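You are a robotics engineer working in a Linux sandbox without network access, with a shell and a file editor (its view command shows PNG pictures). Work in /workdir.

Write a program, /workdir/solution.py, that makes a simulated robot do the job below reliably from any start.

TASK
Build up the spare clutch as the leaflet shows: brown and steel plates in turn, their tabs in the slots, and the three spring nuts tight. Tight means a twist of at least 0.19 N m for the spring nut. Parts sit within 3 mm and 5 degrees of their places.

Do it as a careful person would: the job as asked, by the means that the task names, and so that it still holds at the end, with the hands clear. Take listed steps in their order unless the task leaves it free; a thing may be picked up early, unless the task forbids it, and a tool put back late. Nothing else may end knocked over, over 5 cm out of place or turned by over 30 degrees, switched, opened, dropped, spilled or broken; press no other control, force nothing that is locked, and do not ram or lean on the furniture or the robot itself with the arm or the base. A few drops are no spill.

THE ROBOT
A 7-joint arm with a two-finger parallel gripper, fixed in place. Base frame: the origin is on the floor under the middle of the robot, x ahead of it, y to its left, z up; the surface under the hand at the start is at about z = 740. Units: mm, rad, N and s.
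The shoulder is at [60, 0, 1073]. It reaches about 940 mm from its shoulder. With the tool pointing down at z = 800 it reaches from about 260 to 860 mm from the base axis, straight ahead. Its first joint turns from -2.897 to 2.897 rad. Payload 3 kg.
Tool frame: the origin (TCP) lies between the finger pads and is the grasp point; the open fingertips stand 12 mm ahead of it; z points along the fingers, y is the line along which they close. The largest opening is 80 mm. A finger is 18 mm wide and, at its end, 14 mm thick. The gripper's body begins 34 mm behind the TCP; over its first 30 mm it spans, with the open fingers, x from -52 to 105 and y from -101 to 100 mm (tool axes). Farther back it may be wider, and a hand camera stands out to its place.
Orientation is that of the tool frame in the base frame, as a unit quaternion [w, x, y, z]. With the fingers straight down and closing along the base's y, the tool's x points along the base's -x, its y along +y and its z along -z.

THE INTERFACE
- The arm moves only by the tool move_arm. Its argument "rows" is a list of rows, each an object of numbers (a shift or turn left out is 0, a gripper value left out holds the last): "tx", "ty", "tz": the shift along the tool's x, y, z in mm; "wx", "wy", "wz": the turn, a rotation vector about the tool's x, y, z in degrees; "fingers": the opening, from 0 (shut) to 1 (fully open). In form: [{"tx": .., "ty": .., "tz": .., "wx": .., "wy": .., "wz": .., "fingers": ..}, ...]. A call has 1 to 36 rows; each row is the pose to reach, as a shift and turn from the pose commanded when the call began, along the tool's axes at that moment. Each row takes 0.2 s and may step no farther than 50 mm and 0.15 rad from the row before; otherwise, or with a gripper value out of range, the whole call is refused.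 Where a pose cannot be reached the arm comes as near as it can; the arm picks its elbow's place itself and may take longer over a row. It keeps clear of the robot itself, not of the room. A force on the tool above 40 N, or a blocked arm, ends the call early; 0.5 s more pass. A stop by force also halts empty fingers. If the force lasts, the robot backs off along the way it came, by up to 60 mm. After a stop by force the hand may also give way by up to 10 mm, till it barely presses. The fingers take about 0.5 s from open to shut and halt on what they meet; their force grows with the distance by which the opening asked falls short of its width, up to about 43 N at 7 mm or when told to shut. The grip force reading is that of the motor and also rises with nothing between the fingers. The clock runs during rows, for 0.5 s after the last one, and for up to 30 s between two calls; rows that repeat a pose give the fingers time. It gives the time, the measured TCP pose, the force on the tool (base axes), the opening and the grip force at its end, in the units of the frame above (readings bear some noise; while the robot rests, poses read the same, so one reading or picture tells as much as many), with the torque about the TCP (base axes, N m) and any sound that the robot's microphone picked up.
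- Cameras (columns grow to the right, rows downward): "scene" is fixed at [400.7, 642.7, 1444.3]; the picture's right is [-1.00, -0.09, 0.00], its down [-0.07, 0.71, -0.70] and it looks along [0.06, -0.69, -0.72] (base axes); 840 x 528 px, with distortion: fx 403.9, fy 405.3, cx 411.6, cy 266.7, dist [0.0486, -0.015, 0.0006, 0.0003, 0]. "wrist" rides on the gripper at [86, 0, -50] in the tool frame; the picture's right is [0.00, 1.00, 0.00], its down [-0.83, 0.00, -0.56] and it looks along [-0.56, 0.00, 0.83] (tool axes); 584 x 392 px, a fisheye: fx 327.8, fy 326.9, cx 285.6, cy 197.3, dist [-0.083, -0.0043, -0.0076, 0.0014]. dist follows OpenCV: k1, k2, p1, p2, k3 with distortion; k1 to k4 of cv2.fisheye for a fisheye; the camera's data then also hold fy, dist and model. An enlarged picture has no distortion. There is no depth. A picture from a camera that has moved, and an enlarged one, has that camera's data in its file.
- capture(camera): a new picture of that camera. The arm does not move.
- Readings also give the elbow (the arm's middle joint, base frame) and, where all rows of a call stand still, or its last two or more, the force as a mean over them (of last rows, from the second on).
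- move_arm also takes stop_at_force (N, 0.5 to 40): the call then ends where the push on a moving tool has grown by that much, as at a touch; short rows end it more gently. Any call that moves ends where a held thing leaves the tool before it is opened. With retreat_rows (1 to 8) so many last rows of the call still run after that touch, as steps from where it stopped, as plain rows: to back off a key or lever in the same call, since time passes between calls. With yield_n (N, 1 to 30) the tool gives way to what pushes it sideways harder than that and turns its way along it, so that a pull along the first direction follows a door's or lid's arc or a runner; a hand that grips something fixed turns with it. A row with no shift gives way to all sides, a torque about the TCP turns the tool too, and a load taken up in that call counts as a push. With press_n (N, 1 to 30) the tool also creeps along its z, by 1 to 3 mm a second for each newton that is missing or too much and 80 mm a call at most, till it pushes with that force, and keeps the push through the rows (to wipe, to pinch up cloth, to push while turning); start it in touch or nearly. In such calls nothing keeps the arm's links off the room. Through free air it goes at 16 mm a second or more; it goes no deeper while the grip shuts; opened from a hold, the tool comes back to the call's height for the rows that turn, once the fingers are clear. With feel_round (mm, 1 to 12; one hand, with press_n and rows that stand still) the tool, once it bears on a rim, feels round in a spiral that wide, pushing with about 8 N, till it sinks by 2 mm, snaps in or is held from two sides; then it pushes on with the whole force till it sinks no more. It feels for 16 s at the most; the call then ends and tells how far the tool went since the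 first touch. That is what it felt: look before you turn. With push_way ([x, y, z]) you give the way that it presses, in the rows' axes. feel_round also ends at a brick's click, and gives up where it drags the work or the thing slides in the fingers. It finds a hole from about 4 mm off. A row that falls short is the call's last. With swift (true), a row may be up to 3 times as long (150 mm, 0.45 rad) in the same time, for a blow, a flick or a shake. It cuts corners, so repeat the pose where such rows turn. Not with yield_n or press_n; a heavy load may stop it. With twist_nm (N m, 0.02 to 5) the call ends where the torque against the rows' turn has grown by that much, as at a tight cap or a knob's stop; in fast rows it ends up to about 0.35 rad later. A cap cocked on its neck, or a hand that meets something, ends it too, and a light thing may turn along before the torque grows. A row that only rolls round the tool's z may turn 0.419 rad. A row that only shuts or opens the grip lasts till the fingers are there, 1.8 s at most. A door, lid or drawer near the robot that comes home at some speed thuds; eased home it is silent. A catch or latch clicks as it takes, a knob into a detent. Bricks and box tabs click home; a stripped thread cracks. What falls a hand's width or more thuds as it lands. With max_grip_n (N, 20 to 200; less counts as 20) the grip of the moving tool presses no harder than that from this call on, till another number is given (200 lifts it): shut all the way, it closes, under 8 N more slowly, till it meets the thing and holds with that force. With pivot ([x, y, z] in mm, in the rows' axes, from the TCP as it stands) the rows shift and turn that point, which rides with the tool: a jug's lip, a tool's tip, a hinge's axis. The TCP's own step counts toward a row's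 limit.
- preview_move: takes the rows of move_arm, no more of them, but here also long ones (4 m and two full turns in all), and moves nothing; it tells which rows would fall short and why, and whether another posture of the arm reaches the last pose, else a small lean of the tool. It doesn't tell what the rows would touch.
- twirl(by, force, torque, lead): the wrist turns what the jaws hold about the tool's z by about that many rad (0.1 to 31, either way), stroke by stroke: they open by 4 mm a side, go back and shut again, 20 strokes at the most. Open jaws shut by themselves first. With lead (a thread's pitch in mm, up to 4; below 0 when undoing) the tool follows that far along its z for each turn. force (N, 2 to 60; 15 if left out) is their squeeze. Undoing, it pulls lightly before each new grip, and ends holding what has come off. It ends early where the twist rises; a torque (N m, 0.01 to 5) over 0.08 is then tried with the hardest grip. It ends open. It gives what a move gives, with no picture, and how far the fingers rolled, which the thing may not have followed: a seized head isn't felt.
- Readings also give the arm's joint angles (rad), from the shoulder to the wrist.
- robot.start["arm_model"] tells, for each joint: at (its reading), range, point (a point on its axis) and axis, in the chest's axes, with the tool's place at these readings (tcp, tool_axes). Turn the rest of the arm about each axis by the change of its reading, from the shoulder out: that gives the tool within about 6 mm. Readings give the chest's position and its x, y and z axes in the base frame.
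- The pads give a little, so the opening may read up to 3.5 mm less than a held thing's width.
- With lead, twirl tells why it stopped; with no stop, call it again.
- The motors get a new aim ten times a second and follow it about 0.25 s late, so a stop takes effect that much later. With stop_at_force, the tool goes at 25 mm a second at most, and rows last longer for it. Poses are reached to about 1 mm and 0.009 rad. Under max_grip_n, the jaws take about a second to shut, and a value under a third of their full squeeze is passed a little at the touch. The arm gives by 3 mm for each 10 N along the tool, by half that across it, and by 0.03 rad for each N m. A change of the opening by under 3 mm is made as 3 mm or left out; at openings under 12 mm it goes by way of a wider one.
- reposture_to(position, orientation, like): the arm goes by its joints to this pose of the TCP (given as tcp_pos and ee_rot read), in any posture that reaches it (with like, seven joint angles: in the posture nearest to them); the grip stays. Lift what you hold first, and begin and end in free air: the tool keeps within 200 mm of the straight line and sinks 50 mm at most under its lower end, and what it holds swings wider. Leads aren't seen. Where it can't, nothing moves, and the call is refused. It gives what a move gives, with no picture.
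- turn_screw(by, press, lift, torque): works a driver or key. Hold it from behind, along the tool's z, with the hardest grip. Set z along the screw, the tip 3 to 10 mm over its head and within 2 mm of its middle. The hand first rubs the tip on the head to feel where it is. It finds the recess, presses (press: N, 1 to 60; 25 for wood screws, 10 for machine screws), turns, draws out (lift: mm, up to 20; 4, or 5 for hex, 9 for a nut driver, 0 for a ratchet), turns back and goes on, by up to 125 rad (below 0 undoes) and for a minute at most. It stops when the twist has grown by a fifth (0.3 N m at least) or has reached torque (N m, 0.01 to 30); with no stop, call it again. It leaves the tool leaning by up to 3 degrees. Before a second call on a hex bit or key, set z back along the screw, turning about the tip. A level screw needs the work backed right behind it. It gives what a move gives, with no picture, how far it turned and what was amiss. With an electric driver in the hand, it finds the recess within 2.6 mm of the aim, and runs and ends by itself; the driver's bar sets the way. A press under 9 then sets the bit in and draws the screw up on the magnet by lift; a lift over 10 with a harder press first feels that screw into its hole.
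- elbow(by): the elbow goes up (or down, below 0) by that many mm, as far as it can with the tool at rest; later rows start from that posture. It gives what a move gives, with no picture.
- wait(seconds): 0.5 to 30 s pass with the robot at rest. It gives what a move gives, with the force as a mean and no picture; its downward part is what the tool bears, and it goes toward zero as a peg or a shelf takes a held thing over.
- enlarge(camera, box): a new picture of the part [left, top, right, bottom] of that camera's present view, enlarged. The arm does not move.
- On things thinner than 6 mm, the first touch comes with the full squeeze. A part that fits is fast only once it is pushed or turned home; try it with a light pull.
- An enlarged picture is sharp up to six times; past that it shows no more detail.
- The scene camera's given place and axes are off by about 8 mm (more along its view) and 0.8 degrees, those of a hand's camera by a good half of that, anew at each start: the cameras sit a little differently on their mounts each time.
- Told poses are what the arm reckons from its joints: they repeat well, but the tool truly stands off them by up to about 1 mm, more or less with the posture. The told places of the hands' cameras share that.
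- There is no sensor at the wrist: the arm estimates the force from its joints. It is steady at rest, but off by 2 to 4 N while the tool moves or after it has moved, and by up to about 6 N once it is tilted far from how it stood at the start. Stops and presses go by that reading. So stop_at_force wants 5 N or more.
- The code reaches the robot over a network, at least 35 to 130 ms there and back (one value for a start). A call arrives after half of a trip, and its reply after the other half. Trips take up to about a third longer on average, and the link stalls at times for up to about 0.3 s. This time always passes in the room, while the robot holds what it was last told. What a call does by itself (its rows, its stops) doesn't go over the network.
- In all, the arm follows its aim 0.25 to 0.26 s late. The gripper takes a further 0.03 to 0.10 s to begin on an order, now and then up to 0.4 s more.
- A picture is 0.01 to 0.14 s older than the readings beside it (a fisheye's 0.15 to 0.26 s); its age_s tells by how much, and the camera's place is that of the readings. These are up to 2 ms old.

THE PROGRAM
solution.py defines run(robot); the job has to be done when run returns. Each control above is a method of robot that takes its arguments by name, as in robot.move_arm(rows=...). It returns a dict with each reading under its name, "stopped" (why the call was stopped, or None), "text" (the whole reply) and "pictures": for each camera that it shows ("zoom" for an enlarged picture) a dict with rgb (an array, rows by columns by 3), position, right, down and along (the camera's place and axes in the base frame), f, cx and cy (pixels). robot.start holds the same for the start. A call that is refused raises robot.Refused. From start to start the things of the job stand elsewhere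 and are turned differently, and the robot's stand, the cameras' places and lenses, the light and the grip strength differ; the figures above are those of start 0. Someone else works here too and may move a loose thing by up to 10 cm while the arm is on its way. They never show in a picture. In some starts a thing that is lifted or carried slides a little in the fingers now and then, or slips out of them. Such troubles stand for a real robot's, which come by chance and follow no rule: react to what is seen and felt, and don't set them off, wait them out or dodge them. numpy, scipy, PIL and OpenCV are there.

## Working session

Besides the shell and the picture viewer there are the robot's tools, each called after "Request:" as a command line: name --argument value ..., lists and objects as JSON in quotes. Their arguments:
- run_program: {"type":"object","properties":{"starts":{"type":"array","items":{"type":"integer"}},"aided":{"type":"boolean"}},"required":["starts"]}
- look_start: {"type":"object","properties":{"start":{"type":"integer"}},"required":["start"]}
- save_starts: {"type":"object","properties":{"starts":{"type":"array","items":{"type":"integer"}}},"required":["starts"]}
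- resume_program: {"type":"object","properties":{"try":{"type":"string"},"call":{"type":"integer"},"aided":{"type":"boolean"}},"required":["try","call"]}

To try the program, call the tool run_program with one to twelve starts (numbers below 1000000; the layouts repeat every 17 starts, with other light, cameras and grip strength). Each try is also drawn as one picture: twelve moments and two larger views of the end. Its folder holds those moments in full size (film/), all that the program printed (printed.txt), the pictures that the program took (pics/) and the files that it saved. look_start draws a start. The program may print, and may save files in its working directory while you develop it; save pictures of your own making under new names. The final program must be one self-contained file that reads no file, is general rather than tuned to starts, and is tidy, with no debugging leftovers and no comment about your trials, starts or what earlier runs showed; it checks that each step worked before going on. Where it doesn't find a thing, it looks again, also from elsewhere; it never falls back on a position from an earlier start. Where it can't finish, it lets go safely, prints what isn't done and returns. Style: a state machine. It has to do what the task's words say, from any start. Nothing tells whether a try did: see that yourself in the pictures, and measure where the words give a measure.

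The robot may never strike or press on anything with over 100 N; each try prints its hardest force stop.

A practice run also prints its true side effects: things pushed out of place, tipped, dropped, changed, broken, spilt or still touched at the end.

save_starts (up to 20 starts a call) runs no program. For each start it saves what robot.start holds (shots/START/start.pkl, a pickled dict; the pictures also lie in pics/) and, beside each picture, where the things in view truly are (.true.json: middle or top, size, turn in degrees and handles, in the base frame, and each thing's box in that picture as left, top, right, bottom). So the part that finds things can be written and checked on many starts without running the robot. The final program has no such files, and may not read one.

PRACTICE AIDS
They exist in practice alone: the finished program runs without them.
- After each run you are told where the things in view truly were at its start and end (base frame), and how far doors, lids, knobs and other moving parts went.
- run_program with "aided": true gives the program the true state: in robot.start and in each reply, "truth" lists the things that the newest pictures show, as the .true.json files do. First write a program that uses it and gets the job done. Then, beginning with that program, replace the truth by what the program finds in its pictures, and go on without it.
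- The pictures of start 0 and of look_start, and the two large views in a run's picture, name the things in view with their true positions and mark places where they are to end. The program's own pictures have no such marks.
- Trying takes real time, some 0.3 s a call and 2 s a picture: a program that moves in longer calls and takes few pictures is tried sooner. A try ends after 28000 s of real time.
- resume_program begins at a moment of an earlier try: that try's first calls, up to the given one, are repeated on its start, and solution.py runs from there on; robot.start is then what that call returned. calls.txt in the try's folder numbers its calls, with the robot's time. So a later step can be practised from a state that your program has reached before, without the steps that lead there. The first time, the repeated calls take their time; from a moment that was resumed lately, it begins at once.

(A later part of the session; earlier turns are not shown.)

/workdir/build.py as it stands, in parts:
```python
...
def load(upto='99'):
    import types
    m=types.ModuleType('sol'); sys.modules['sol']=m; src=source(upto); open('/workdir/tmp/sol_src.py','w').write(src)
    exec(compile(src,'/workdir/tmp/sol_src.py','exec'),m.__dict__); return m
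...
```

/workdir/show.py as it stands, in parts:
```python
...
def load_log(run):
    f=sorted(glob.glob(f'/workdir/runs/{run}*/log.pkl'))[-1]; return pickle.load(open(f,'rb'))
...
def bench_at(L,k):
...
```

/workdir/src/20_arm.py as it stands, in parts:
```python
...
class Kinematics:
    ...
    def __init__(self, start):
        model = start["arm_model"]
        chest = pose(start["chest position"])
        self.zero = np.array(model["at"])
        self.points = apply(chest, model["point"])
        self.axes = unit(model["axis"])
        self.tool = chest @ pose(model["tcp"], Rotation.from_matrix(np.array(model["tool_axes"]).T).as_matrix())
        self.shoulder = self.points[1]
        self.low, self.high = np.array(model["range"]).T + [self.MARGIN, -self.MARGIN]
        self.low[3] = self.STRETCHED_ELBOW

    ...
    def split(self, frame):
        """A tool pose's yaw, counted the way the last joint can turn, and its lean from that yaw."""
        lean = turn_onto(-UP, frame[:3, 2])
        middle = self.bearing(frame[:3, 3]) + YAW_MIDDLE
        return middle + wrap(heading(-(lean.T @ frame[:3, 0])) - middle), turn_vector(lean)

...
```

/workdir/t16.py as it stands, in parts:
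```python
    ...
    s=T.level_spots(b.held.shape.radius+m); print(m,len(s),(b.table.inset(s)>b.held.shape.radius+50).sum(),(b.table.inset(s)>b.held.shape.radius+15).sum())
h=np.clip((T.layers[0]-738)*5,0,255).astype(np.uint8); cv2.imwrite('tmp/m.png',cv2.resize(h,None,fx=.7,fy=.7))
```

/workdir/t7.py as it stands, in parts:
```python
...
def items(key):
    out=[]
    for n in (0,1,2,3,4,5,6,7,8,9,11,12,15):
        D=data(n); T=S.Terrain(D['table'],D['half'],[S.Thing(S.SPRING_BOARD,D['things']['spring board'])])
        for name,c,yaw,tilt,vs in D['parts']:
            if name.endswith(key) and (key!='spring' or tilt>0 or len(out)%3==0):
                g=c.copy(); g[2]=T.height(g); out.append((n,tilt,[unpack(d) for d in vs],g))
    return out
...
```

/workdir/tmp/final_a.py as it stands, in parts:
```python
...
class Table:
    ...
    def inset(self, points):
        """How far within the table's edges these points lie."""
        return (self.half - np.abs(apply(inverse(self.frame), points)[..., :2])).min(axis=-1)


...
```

```bash
cd /workdir; cat > tmp/chk.py <<'EOF'
import glob,json,cv2,numpy as np
B={136:(572,-11),137:(493,490),138:(624,415),140:(505,526),144:(502,515),145:(493,441),149:(501,566),150:(594,-96),151:(534,480),152:(608,388)}
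rows=[]
for s,(x,y) in B.items():
    ims=[]
    for f in sorted(glob.glob(f'runs/046_start{s}/pics/*_zoom.json')):
        n=int(f.split('/')[-1][:3])
        if n<30: continue
        j=json.load(open(f)); P=np.array([x,y,799.])-j['position']; d=np.linalg.norm(P)
        im=cv2.imread(f[:-4]+'png'); h,w=im.shape[:2]; z=P@j['along']
        u,v=j['cx']+j['f']*(P@j['right'])/z,j['cy']+j['f']*(P@j['down'])/z
        span=w/j['f']*z
        if z>0 and abs(u-w/2)<0.15*w and abs(v-h/2)<0.2*h and d>150 and span<175 and P[2]/d<-0.8:
            im=cv2.resize(im,(215,215),interpolation=cv2.INTER_AREA); cv2.putText(im,'%d:%d'%(s,n),(3,14),0,0.45,(0,255,255),1); ims.append(im)
    ims=ims[1:8]; rows.append(np.hstack(ims+[np.zeros((215,215,3),np.uint8)]*(7-len(ims))))
cv2.imwrite('tmp/m.png',np.vstack(rows[:5])); cv2.imwrite('tmp/m2.png',np.vstack(rows[5:]))
EOF
python3 tmp/chk.py
```

```text
(no output)
```

View /workdir/tmp/m.png

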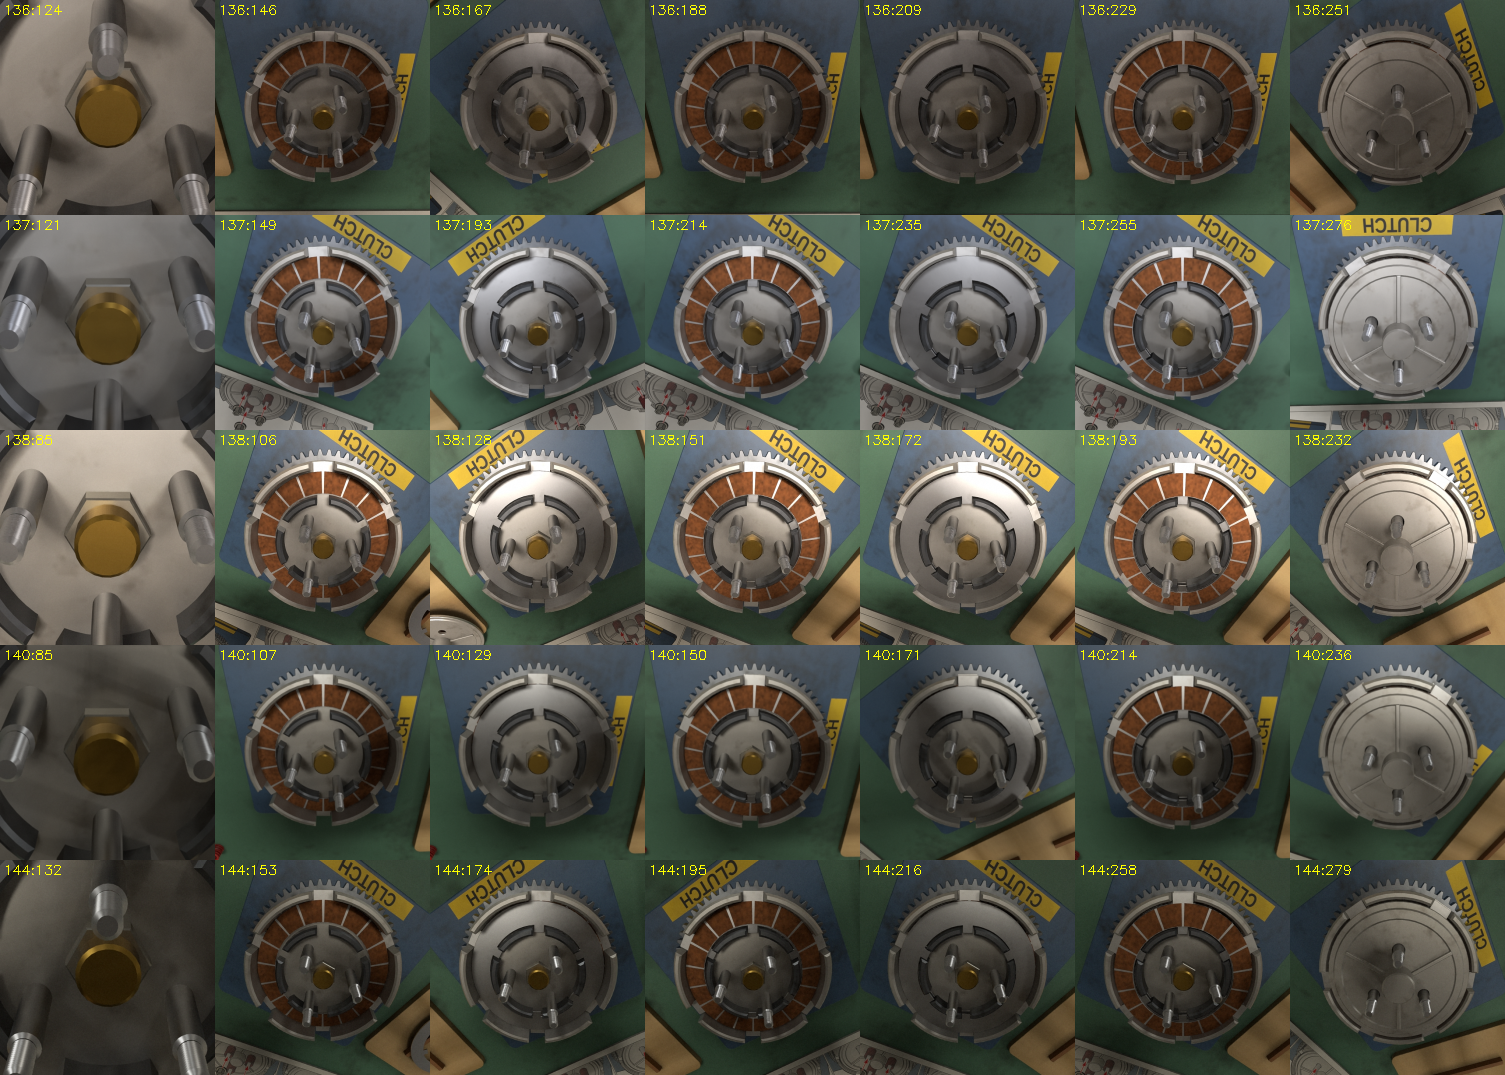

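View /workdir/tmp/m2.png

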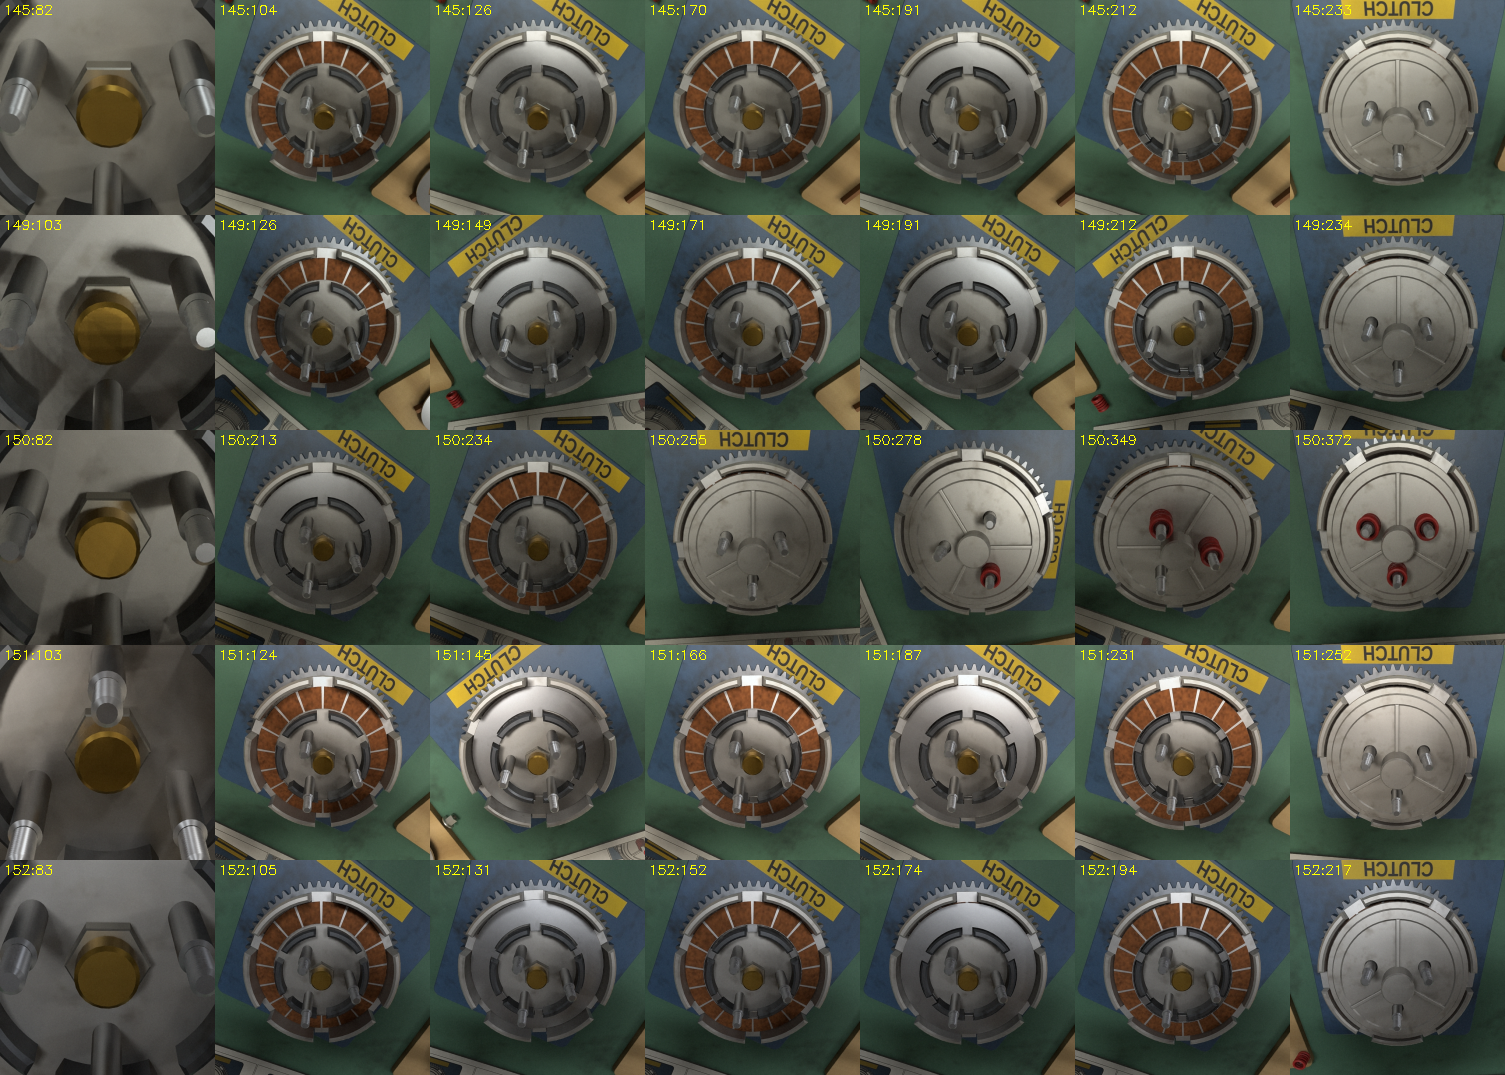

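```bash
cd /workdir; sed -e 's/^rows=\[\]/B={150:B[150]}; rows=[]/' -e 's/P\[2\]\/d<-0.8/P[2]\/d<-0.6 and span<200/' -e 's/span<175 and //' -e 's/^cv2.imwrite.*/cv2.imwrite("tmp\/m.png",rows[0])/' tmp/chk.py > tmp/chk2.py; python3 tmp/chk2.py
```

```text
(no output)
```

View /workdir/tmp/m.png

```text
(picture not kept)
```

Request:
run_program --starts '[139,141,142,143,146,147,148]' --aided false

```text
start 139: the program ran to its end; ended at 1661 s after 776 calls; force stops 0; side effects: none; picture: runs/047_start139/film.png
truly, at the start (base frame, mm): clutch basket middle [502.0, 494.0, 785.0], turned -48.0 degrees; brown friction plate middle [259.0, 534.0, 758.0], turned -45.0 degrees; steel clutch plate middle [156.0, 637.0, 758.0], turned -45.0 degrees; brown friction plate middle [260.0, 740.0, 758.0], turned -45.0 degrees; steel clutch plate middle [363.0, 636.0, 758.0], turned -45.0 degrees; brown friction plate middle [765.0, 281.0, 759.0], turned -45.0 degrees; clutch pusher middle [441.0, 320.0, 747.0], turned 31.0 degrees; pressure plate middle [861.0, 260.0, 760.0], turned 133.0 degrees; red clutch spring middle [651.0, 209.0, 758.0], turned -115.0 degrees; red clutch spring middle [593.0, 368.0, 758.0], turned -166.0 degrees; red clutch spring middle [671.0, 264.0, 758.0], turned 122.0 degrees; spring nut middle [557.0, 301.0, 754.0], turned -137.0 degrees; spring nut middle [495.0, 220.0, 749.0], turned 123.0 degrees; spring nut middle [622.0, 440.0, 754.0], turned -17.0 degrees; yellow nut driver middle [601.0, 173.0, 764.0], turned -45.0 degrees; clutch spring board middle [660.0, 281.0, 750.0], turned -45.0 degrees
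truly, at the end (base frame, mm): clutch basket middle [502.0, 493.0, 785.0], turned -48.0 degrees; brown friction plate middle [502.0, 493.0, 785.0], turned -108.0 degrees; brown friction plate middle [502.0, 493.0, 795.0], turned -168.0 degrees; pressure plate middle [502.0, 493.0, 806.0], turned -169.0 degrees; red clutch spring middle [518.0, 508.0, 809.0], turned -117.0 degrees; red clutch spring middle [480.0, 500.0, 809.0], turned -179.0 degrees; red clutch spring middle [507.0, 472.0, 809.0], turned -47.0 degrees; spring nut middle [507.0, 472.0, 823.0], turned -167.0 degrees; spring nut middle [518.0, 508.0, 823.0], turned 140.0 degrees; spring nut middle [481.0, 500.0, 823.0], turned 3.0 degrees; yellow nut driver middle [596.0, 183.0, 764.0], turned -45.0 degrees; clutch spring board middle [663.0, 280.0, 750.0], turned -45.0 degrees
Part 1 of 13 is in its seat: the pusher.
Part 2 of 13 is in its seat: the brown plate.
Part 3 of 13 is in its seat: the steel plate.
Part 4 of 13 is in its seat: the brown plate.
Part 5 of 13 is in its seat: the steel plate.
Part 6 of 13 is in its seat: the brown plate.
Part 7 of 13 is in its seat: the pressure plate.
Part 8 of 13 is in its seat: the spring.
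Setback: the arm stopped on its way: stopped in row 6: the held thing left the tool; the commanded pose is now the measured one.
Part 9 of 13 is in its seat: the spring.
Part 10 of 13 is in its seat: the spring.
Part 11 of 13 is in its seat: the nut.
Part 12 of 13 is in its seat: the nut.
Part 13 of 13 is in its seat: the nut.
Nut 1 of 3 is tight, at 0.40 N m.
Nut 2 of 3 is tight, at 0.38 N m.
Setback: the nut driver has slid down in the fingers.
Nut 3 of 3 is tight, at 0.35 N m.
The clutch is built and its three nuts are tight; the nut driver is back in its place.

start 141: the program ran to its end; ended at 1649 s after 775 calls; force stops 0; side effects: none; picture: runs/047_start141/film.png
truly, at the start (base frame, mm): clutch basket middle [407.0, 476.0, 785.0], turned -34.0 degrees; brown friction plate middle [188.0, 564.0, 758.0], turned -45.0 degrees; steel clutch plate middle [85.0, 667.0, 758.0], turned -45.0 degrees; brown friction plate middle [188.0, 770.0, 758.0], turned -45.0 degrees; steel clutch plate middle [291.0, 667.0, 758.0], turned -45.0 degrees; brown friction plate middle [695.0, 281.0, 758.0], turned -45.0 degrees; clutch pusher middle [672.0, 437.0, 748.0], turned 126.0 degrees; pressure plate middle [558.0, 323.0, 768.0], turned -99.0 degrees; red clutch spring middle [422.0, 305.0, 758.0], turned -35.0 degrees; red clutch spring middle [752.0, 217.0, 749.0], turned 163.0 degrees; red clutch spring middle [631.0, 216.0, 758.0], turned 74.0 degrees; spring nut middle [373.0, 284.0, 749.0], turned -173.0 degrees; spring nut middle [408.0, 257.0, 754.0], turned 78.0 degrees; spring nut middle [552.0, 220.0, 754.0], turned 126.0 degrees; yellow nut driver middle [530.0, 173.0, 764.0], turned -45.0 degrees; clutch spring board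 middle [589.0, 281.0, 750.0], turned -45.0 degrees
truly, at the end (base frame, mm): clutch basket middle [407.0, 476.0, 785.0], turned -34.0 degrees; brown friction plate middle [406.0, 476.0, 785.0], turned -94.0 degrees; brown friction plate middle [406.0, 475.0, 795.0], turned -154.0 degrees; brown friction plate middle [407.0, 476.0, 790.0], turned -94.0 degrees; pressure plate middle [407.0, 476.0, 806.0], turned -35.0 degrees; red clutch spring middle [384.0, 477.0, 809.0], turned -99.0 degrees; red clutch spring middle [419.0, 494.0, 809.0], turned -87.0 degrees; red clutch spring middle [416.0, 456.0, 809.0], turned 144.0 degrees; spring nut middle [385.0, 478.0, 823.0], turned 91.0 degrees; spring nut middle [416.0, 456.0, 823.0], turned 72.0 degrees; spring nut middle [419.0, 494.0, 823.0], turned 140.0 degrees; yellow nut driver middle [527.0, 178.0, 764.0], turned -47.0 degrees; clutch spring board middle [589.0, 281.0, 750.0], turned -45.0 degrees
Part 1 of 13 is in its seat: the pusher.
Part 2 of 13 is in its seat: the brown plate.
Part 3 of 13 is in its seat: the steel plate.
Part 4 of 13 is in its seat: the brown plate.
Part 5 of 13 is in its seat: the steel plate.
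Part 6 of 13 is in its seat: the brown plate.
Part 7 of 13 is in its seat: the pressure plate.
Part 8 of 13 is in its seat: the spring.
Part 9 of 13 is in its seat: the spring.
Part 10 of 13 is in its seat: the spring.
Part 11 of 13 is in its seat: the nut.
Part 12 of 13 is in its seat: the nut.
Part 13 of 13 is in its seat: the nut.
Nut 1 of 3 is tight, at 0.39 N m.
Nut 2 of 3 is tight, at 0.36 N m.
Nut 3 of 3 is tight, at 0.41 N m.
The clutch is built and its three nuts are tight; the nut driver is back in its place.

start 142: the program ran to its end; ended at 1513 s after 714 calls; force stops 0; side effects: none; picture: runs/047_start142/film.png
truly, at the start (base frame, mm): clutch basket middle [433.0, 429.0, 785.0], turned -36.0 degrees; brown friction plate middle [198.0, 484.0, 758.0], turned -39.0 degrees; steel clutch plate middle [85.0, 576.0, 758.0], turned -39.0 degrees; brown friction plate middle [177.0, 689.0, 758.0], turned -39.0 degrees; steel clutch plate middle [290.0, 597.0, 758.0], turned -39.0 degrees; brown friction plate middle [719.0, 204.0, 759.0], turned -45.0 degrees; clutch pusher middle [592.0, 117.0, 756.0], turned 5.0 degrees; pressure plate middle [638.0, 271.0, 768.0], turned 115.0 degrees; red clutch spring middle [626.0, 84.0, 758.0], turned -135.0 degrees; red clutch spring middle [589.0, 359.0, 758.0], turned -11.0 degrees; red clutch spring middle [624.0, 157.0, 758.0], turned -44.0 degrees; spring nut middle [475.0, 256.0, 754.0], turned -49.0 degrees; spring nut middle [405.0, 247.0, 745.0], turned -142.0 degrees; spring nut middle [482.0, 95.0, 745.0], turned -35.0 degrees; clutch plate board middle [188.0, 587.0, 748.0], turned -39.0 degrees
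truly, at the end (base frame, mm): clutch basket middle [434.0, 429.0, 785.0], turned -36.0 degrees; brown friction plate middle [433.0, 428.0, 795.0], turned -96.0 degrees; pressure plate middle [434.0, 429.0, 806.0], turned 84.0 degrees; red clutch spring middle [447.0, 446.0, 809.0], turned -104.0 degrees; red clutch spring middle [411.0, 431.0, 809.0], turned -138.0 degrees; spring nut middle [412.0, 431.0, 823.0], turned -133.0 degrees; spring nut middle [443.0, 409.0, 823.0], turned 138.0 degrees; spring nut middle [446.0, 447.0, 823.0], turned -26.0 degrees; yellow nut driver middle [549.0, 102.0, 764.0], turned -45.0 degrees; clutch spring board middle [611.0, 202.0, 750.0], turned -44.0 degrees
Part 1 of 13 is in its seat: the pusher.
Part 2 of 13 is in its seat: the brown plate.
Part 3 of 13 is in its seat: the steel plate.
Part 4 of 13 is in its seat: the brown plate.
Part 5 of 13 is in its seat: the steel plate.
Part 6 of 13 is in its seat: the brown plate.
Part 7 of 13 is in its seat: the pressure plate.
Part 8 of 13 is in its seat: the spring.
Part 9 of 13 is in its seat: the spring.
Part 10 of 13 is in its seat: the spring.
Part 11 of 13 is in its seat: the nut.
Part 12 of 13 is in its seat: the nut.
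Part 13 of 13 is in its seat: the nut.
Nut 1 of 3 is tight, at 0.38 N m.
Nut 2 of 3 is tight, at 0.36 N m.
Nut 3 of 3 is tight, at 0.35 N m.
The clutch is built and its three nuts are tight; the nut driver is back in its place.

start 143: the program ran to its end; ended at 1468 s after 684 calls; force stops 0; side effects: none; picture: runs/047_start143/film.png
truly, at the start (base frame, mm): clutch basket middle [705.0, -66.0, 785.0], turned -90.0 degrees; brown friction plate middle [605.0, 172.0, 758.0], turned -80.0 degrees; steel clutch plate middle [578.0, 316.0, 758.0], turned -80.0 degrees; brown friction plate middle [722.0, 342.0, 758.0], turned -80.0 degrees; steel clutch plate middle [748.0, 198.0, 758.0], turned -80.0 degrees; brown friction plate middle [740.0, -393.0, 758.0], turned -90.0 degrees; clutch pusher middle [595.0, -362.0, 756.0], turned 179.0 degrees; pressure plate middle [651.0, -263.0, 768.0], turned -179.0 degrees; red clutch spring middle [716.0, -488.0, 747.0], turned -179.0 degrees; red clutch spring middle [763.0, -172.0, 758.0], turned -120.0 degrees; red clutch spring middle [823.0, -429.0, 749.0], turned -73.0 degrees; spring nut middle [568.0, -184.0, 754.0], turned 49.0 degrees; spring nut middle [634.0, -419.0, 754.0], turned -31.0 degrees; spring nut middle [594.0, -416.0, 754.0], turned -161.0 degrees; clutch plate board middle [663.0, 257.0, 748.0], turned -80.0 degrees
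truly, at the end (base frame, mm): clutch basket middle [704.0, -66.0, 785.0], turned -90.0 degrees; brown friction plate middle [704.0, -67.0, 785.0], turned -150.0 degrees; brown friction plate middle [704.0, -66.0, 795.0], turned -150.0 degrees; brown friction plate middle [704.0, -66.0, 790.0], turned 30.0 degrees; pressure plate middle [704.0, -66.0, 806.0], turned 150.0 degrees; red clutch spring middle [726.0, -66.0, 809.0], turned -160.0 degrees; red clutch spring middle [693.0, -47.0, 809.0], turned -153.0 degrees; red clutch spring middle [693.0, -85.0, 809.0], turned 166.0 degrees; spring nut middle [693.0, -47.0, 823.0], turned 36.0 degrees; spring nut middle [693.0, -85.0, 823.0], turned -44.0 degrees; spring nut middle [726.0, -66.0, 823.0], turned -158.0 degrees; yellow nut driver middle [550.0, -342.0, 764.0], turned -90.0 degrees; clutch spring board middle [665.0, -318.0, 750.0], turned -90.0 degrees
Part 1 of 13 is in its seat: the pusher.
Part 2 of 13 is in its seat: the brown plate.
Part 3 of 13 is in its seat: the steel plate.
Part 4 of 13 is in its seat: the brown plate.
Part 5 of 13 is in its seat: the steel plate.
Part 6 of 13 is in its seat: the brown plate.
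Part 7 of 13 is in its seat: the pressure plate.
Part 8 of 13 is in its seat: the spring.
Part 9 of 13 is in its seat: the spring.
Setback: the spring is not where it was.
Part 10 of 13 is in its seat: the spring.
Part 11 of 13 is in its seat: the nut.
Part 12 of 13 is in its seat: the nut.
Part 13 of 13 is in its seat: the nut.
Nut 1 of 3 is tight, at 0.37 N m.
Nut 2 of 3 is tight, at 0.42 N m.
Nut 3 of 3 is tight, at 0.36 N m.
The clutch is built and its three nuts are tight; the nut driver is back in its place.

start 146: the program ran to its end; ended at 1416 s after 653 calls; force stops 0; side effects: none; picture: runs/047_start146/film.png
truly, at the start (base frame, mm): clutch basket middle [539.0, 326.0, 785.0], turned -44.0 degrees; brown friction plate middle [257.0, 386.0, 758.0], turned -53.0 degrees; steel clutch plate middle [170.0, 503.0, 758.0], turned -53.0 degrees; brown friction plate middle [287.0, 590.0, 758.0], turned -53.0 degrees; steel clutch plate middle [374.0, 473.0, 758.0], turned -53.0 degrees; brown friction plate middle [830.0, 78.0, 758.0], turned -46.0 degrees; clutch pusher middle [579.0, 95.0, 756.0], turned -59.0 degrees; pressure plate middle [708.0, 190.0, 767.0], turned -159.0 degrees; red clutch spring middle [746.0, 14.0, 758.0], turned -157.0 degrees; red clutch spring middle [790.0, 4.0, 758.0], turned 109.0 degrees; red clutch spring middle [561.0, 16.0, 749.0], turned 154.0 degrees; spring nut middle [622.0, 83.0, 754.0], turned -60.0 degrees; spring nut middle [634.0, 267.0, 745.0], turned 9.0 degrees; spring nut middle [550.0, 75.0, 754.0], turned -128.0 degrees; clutch plate board middle [272.0, 488.0, 748.0], turned -53.0 degrees; clutch leaflet middle [745.0, 449.0, 873.0], turned -45.0 degrees
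truly, at the end (base frame, mm): clutch basket middle [539.0, 326.0, 785.0], turned -44.0 degrees; brown friction plate middle [539.0, 326.0, 795.0], turned 75.0 degrees; pressure plate middle [539.0, 325.0, 806.0], turned -165.0 degrees; red clutch spring middle [545.0, 304.0, 809.0], turned -22.0 degrees; red clutch spring middle [554.0, 341.0, 809.0], turned 139.0 degrees; red clutch spring middle [517.0, 331.0, 809.0], turned 111.0 degrees; spring nut middle [554.0, 341.0, 823.0], turned -36.0 degrees; spring nut middle [518.0, 331.0, 823.0], turned -124.0 degrees; spring nut middle [545.0, 305.0, 823.0], turned -80.0 degrees; yellow nut driver middle [657.0, -17.0, 764.0], turned -46.0 degrees; clutch spring board middle [724.0, 81.0, 750.0], turned -46.0 degrees
Part 1 of 13 is in its seat: the pusher.
Part 2 of 13 is in its seat: the brown plate.
Part 3 of 13 is in its seat: the steel plate.
Part 4 of 13 is in its seat: the brown plate.
Part 5 of 13 is in its seat: the steel plate.
Part 6 of 13 is in its seat: the brown plate.
Part 7 of 13 is in its seat: the pressure plate.
Part 8 of 13 is in its seat: the spring.
Part 9 of 13 is in its seat: the spring.
Part 10 of 13 is in its seat: the spring.
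Part 11 of 13 is in its seat: the nut.
Setback: the nut caught on its way to its seat.
Part 12 of 13 is in its seat: the nut.
Part 13 of 13 is in its seat: the nut.
Nut 1 of 3 is tight, at 0.36 N m.
Nut 2 of 3 is tight, at 0.35 N m.
Nut 3 of 3 is tight, at 0.35 N m.
The clutch is built and its three nuts are tight; the nut driver is back in its place.

start 147: the program ran to its end; ended at 684 s after 277 calls; force stops 0; side effects: none; picture: runs/047_start147/film.png
truly, at the start (base frame, mm): clutch basket middle [583.0, -44.0, 785.0], turned -99.0 degrees; brown friction plate middle [528.0, 161.0, 758.0], turned -77.0 degrees; steel clutch plate middle [494.0, 303.0, 758.0], turned -77.0 degrees; brown friction plate middle [636.0, 337.0, 758.0], turned -77.0 degrees; steel clutch plate middle [670.0, 195.0, 758.0], turned -77.0 degrees; brown friction plate middle [689.0, -393.0, 758.0], turned -90.0 degrees; clutch pusher middle [598.0, -453.0, 756.0], turned -125.0 degrees; pressure plate middle [759.0, -348.0, 764.0], turned -80.0 degrees; red clutch spring middle [443.0, -322.0, 747.0], turned -90.0 degrees; red clutch spring middle [538.0, -348.0, 758.0], turned 113.0 degrees; red clutch spring middle [668.0, -248.0, 758.0], turned 163.0 degrees; spring nut middle [547.0, -416.0, 754.0], turned -89.0 degrees; spring nut middle [559.0, -293.0, 754.0], turned -153.0 degrees; yellow nut driver middle [497.0, -353.0, 764.0], turned -90.0 degrees; clutch spring board middle [615.0, -318.0, 750.0], turned -90.0 degrees
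truly, at the end (base frame, mm): clutch basket middle [583.0, -44.0, 785.0], turned -99.0 degrees; brown friction plate middle [528.0, 161.0, 758.0], turned -77.0 degrees; steel clutch plate middle [494.0, 303.0, 758.0], turned -77.0 degrees; brown friction plate middle [636.0, 337.0, 758.0], turned -77.0 degrees; steel clutch plate middle [670.0, 195.0, 758.0], turned -77.0 degrees; brown friction plate middle [689.0, -393.0, 758.0], turned -90.0 degrees; clutch pusher middle [446.0, -544.0, 748.0], turned 36.0 degrees; pressure plate middle [759.0, -348.0, 764.0], turned -80.0 degrees; red clutch spring middle [443.0, -322.0, 747.0], turned -90.0 degrees; red clutch spring middle [538.0, -348.0, 758.0], turned 113.0 degrees; red clutch spring middle [668.0, -248.0, 758.0], turned 163.0 degrees; spring nut middle [547.0, -416.0, 754.0], turned -89.0 degrees; spring nut middle [774.0, -460.0, 745.0], turned 160.0 degrees; yellow nut driver middle [497.0, -353.0, 764.0], turned -90.0 degrees; clutch spring board middle [615.0, -318.0, 750.0], turned -90.0 degrees
Setback: the arm stopped on its way: stopped in row 19: the held thing left the tool; the commanded pose is now the measured one.
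Not done: 0 of 3 nuts are tight; still to be fitted: pusher, brown plate, steel plate, brown plate, steel plate, brown plate, pressure plate, spring, spring, spring, nut, nut, nut.

start 148: the program ran to its end; ended at 1408 s after 662 calls; force stops 0; side effects: none; picture: runs/047_start148/film.png
truly, at the start (base frame, mm): clutch basket middle [581.0, -3.0, 785.0], turned 12.0 degrees; brown friction plate middle [428.0, 218.0, 758.0], turned -86.0 degrees; steel clutch plate middle [418.0, 364.0, 758.0], turned -86.0 degrees; brown friction plate middle [564.0, 374.0, 758.0], turned -86.0 degrees; steel clutch plate middle [574.0, 228.0, 758.0], turned -86.0 degrees; brown friction plate middle [590.0, -343.0, 758.0], turned -90.0 degrees; clutch pusher middle [534.0, -276.0, 756.0], turned -120.0 degrees; pressure plate middle [634.0, -189.0, 767.0], turned -61.0 degrees; red clutch spring middle [664.0, -291.0, 758.0], turned 94.0 degrees; red clutch spring middle [355.0, -133.0, 749.0], turned 77.0 degrees; red clutch spring middle [493.0, -417.0, 758.0], turned 145.0 degrees; spring nut middle [461.0, -251.0, 754.0], turned 66.0 degrees; spring nut middle [477.0, -348.0, 754.0], turned 61.0 degrees; spring nut middle [402.0, -123.0, 754.0], turned -42.0 degrees; clutch plate board middle [496.0, 296.0, 748.0], turned -86.0 degrees
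truly, at the end (base frame, mm): clutch basket middle [580.0, -4.0, 785.0], turned 12.0 degrees; brown friction plate middle [580.0, -3.0, 785.0], turned -168.0 degrees; brown friction plate middle [580.0, -4.0, 795.0], turned -168.0 degrees; brown friction plate middle [580.0, -3.0, 790.0], turned 12.0 degrees; pressure plate middle [580.0, -4.0, 806.0], turned 12.0 degrees; red clutch spring middle [564.0, -19.0, 809.0], turned 116.0 degrees; red clutch spring middle [576.0, 17.0, 809.0], turned -102.0 degrees; spring nut middle [601.0, -11.0, 823.0], turned 93.0 degrees; spring nut middle [576.0, 18.0, 823.0], turned 105.0 degrees; spring nut middle [564.0, -18.0, 823.0], turned -33.0 degrees; yellow nut driver middle [399.0, -293.0, 764.0], turned -90.0 degrees; clutch spring board middle [515.0, -268.0, 750.0], turned -90.0 degrees
Part 1 of 13 is in its seat: the pusher.
Part 2 of 13 is in its seat: the brown plate.
Part 3 of 13 is in its seat: the steel plate.
Part 4 of 13 is in its seat: the brown plate.
Part 5 of 13 is in its seat: the steel plate.
Part 6 of 13 is in its seat: the brown plate.
Part 7 of 13 is in its seat: the pressure plate.
Part 8 of 13 is in its seat: the spring.
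Part 9 of 13 is in its seat: the spring.
Part 10 of 13 is in its seat: the spring.
Part 11 of 13 is in its seat: the nut.
Part 12 of 13 is in its seat: the nut.
Part 13 of 13 is in its seat: the nut.
Nut 1 of 3 is tight, at 0.38 N m.
Nut 2 of 3 is tight, at 0.41 N m.
Nut 3 of 3 is tight, at 0.47 N m.
The clutch is built and its three nuts are tight; the nut driver is back in its place.
```

```bash
cd /workdir; cat > tmp/see.py <<'EOF'
import glob,json,cv2,numpy as np,sys
run=sys.argv[1]; P0=np.array([float(x) for x in sys.argv[2:5]]); ims=[]
for f in sorted(glob.glob(f'runs/{run}/pics/*_zoom.json')):
    n=int(f.split('/')[-1][:3]); j=json.load(open(f)); P=P0-j['position']; im=cv2.imread(f[:-4]+'png'); h,w=im.shape[:2]; z=P@j['along']
    u,v=j['cx']+j['f']*(P@j['right'])/z,j['cy']+j['f']*(P@j['down'])/z
    if z>0 and 0<u<w and 0<v<h and n>int(sys.argv[5]):
        cv2.circle(im,(int(u),int(v)),30,(0,255,255),1); print(n,(w,h),round(u),round(v),j['position'])
        im=cv2.resize(im,(400,400),interpolation=cv2.INTER_AREA); cv2.putText(im,str(n),(3,20),0,0.7,(0,255,255),2); ims.append(im)
ims=ims[:12]; ims+=[np.zeros((400,400,3),np.uint8)]*(-len(ims)%4)
cv2.imwrite('tmp/m.png',np.vstack([np.hstack(ims[i:i+4]) for i in range(0,len(ims),4)]))
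EOF
python3 tmp/see.py 047_start147 446 -544 748 50; python3 - <<'EOF'
from show import *
L=load_log('044_start113'); b,_=bench_at(L,4); print(b.table.frame.round(2),b.table.half,b.table.inset(np.array([446,-544,748.])))
EOF
sed -n 44,80p runs/047_start147/calls.txt | tr '\n' ';'
```

```text
135 (584, 584) 256 246 [420.8, -588.1, 875.7]
142 (584, 584) 330 319 [378.2, -453.2, 832.9]
144 (584, 584) 318 288 [490.9, -443.8, 832.4]
147 (584, 584) 288 426 [390.5, -562.5, 881.1]
153 (584, 584) 290 329 [428.6, -555.8, 887.8]
160 (584, 584) 337 317 [378.2, -453.7, 833.1]
162 (584, 584) 315 290 [490.1, -443.8, 831.3]
165 (584, 584) 321 434 [394.4, -563.1, 881.7]
171 (584, 584) 272 248 [422.4, -587.7, 877.8]
178 (584, 584) 342 325 [376.2, -454.5, 830.5]
180 (584, 584) 322 292 [490.5, -444.5, 831.8]
182 (584, 584) 307 291 [482.5, -461.5, 827.2]
195 (584, 584) 331 310 [378.3, -453.6, 832.4]
197 (584, 584) 311 286 [490.1, -443.7, 832.4]
199 (584, 584) 358 303 [391.0, -471.0, 827.0]
212 (584, 584) 335 311 [378.0, -454.3, 832.5]
214 (584, 584) 308 287 [490.9, -444.2, 833.1]
217 (584, 584) 274 302 [395.4, -467.4, 827.0]
229 (584, 584) 335 317 [378.3, -453.8, 832.4]
232 (584, 584) 314 294 [490.2, -443.9, 832.3]
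234 (584, 584) 382 306 [390.4, -469.8, 826.6]
247 (584, 584) 339 312 [378.2, -454.8, 831.7]
249 (584, 584) 308 285 [490.5, -444.7, 831.4]
251 (584, 584) 390 302 [394.1, -468.8, 826.6]
264 (584, 584) 340 306 [377.7, -454.2, 832.4]
266 (584, 584) 311 277 [490.1, -444.5, 833.4]
268 (584, 584) 388 303 [391.7, -470.3, 826.5]
281 (584, 584) 338 316 [378.2, -454.6, 832.5]
283 (584, 584) 314 287 [490.6, -444.2, 831.8]
285 (584, 584) 402 307 [389.7, -470.4, 827.3]
298 (584, 584) 347 308 [377.4, -454.7, 832.0]
300 (584, 584) 312 286 [490.9, -445.3, 831.8]
302 (584, 584) 328 300 [393.7, -469.1, 826.7]
[[  1.    -0.     0.   703.71]
 [  0.     1.     0.   -51.1 ]
 [  0.     0.     1.   739.83]
 [  0.     0.     0.     1.  ]] [336.59 590.2 ] 78.13594441229282
44 94.2 s move_arm;45 94.3 s enlarge;46 130.8 s move_arm;47 130.9 s enlarge;48 135.3 s move_arm;49 135.3 s enlarge;50 146.3 s move_arm;51 146.4 s enlarge;52 148.0 s move_arm;53 151.1 s move_arm;54 152.5 s move_arm;55 154.2 s move_arm;56 158.4 s move_arm;57 159.5 s wait;58 161.1 s move_arm;59 163.2 s move_arm;60 163.3 s enlarge;61 169.5 s move_arm;62 169.5 s enlarge;63 177.3 s move_arm;64 178.5 s move_arm;65 178.5 s enlarge;66 190.2 s move_arm;67 190.3 s enlarge;68 194.5 s move_arm;69 194.6 s enlarge;70 212.8 s move_arm;71 212.8 s enlarge;72 214.4 s move_arm;73 217.8 s move_arm;74 219.1 s move_arm;75 220.9 s move_arm;76 224.9 s move_arm;77 225.0 s enlarge;78 227.4 s move_arm;79 229.6 s move_arm;80 230.9 s move_arm;
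```

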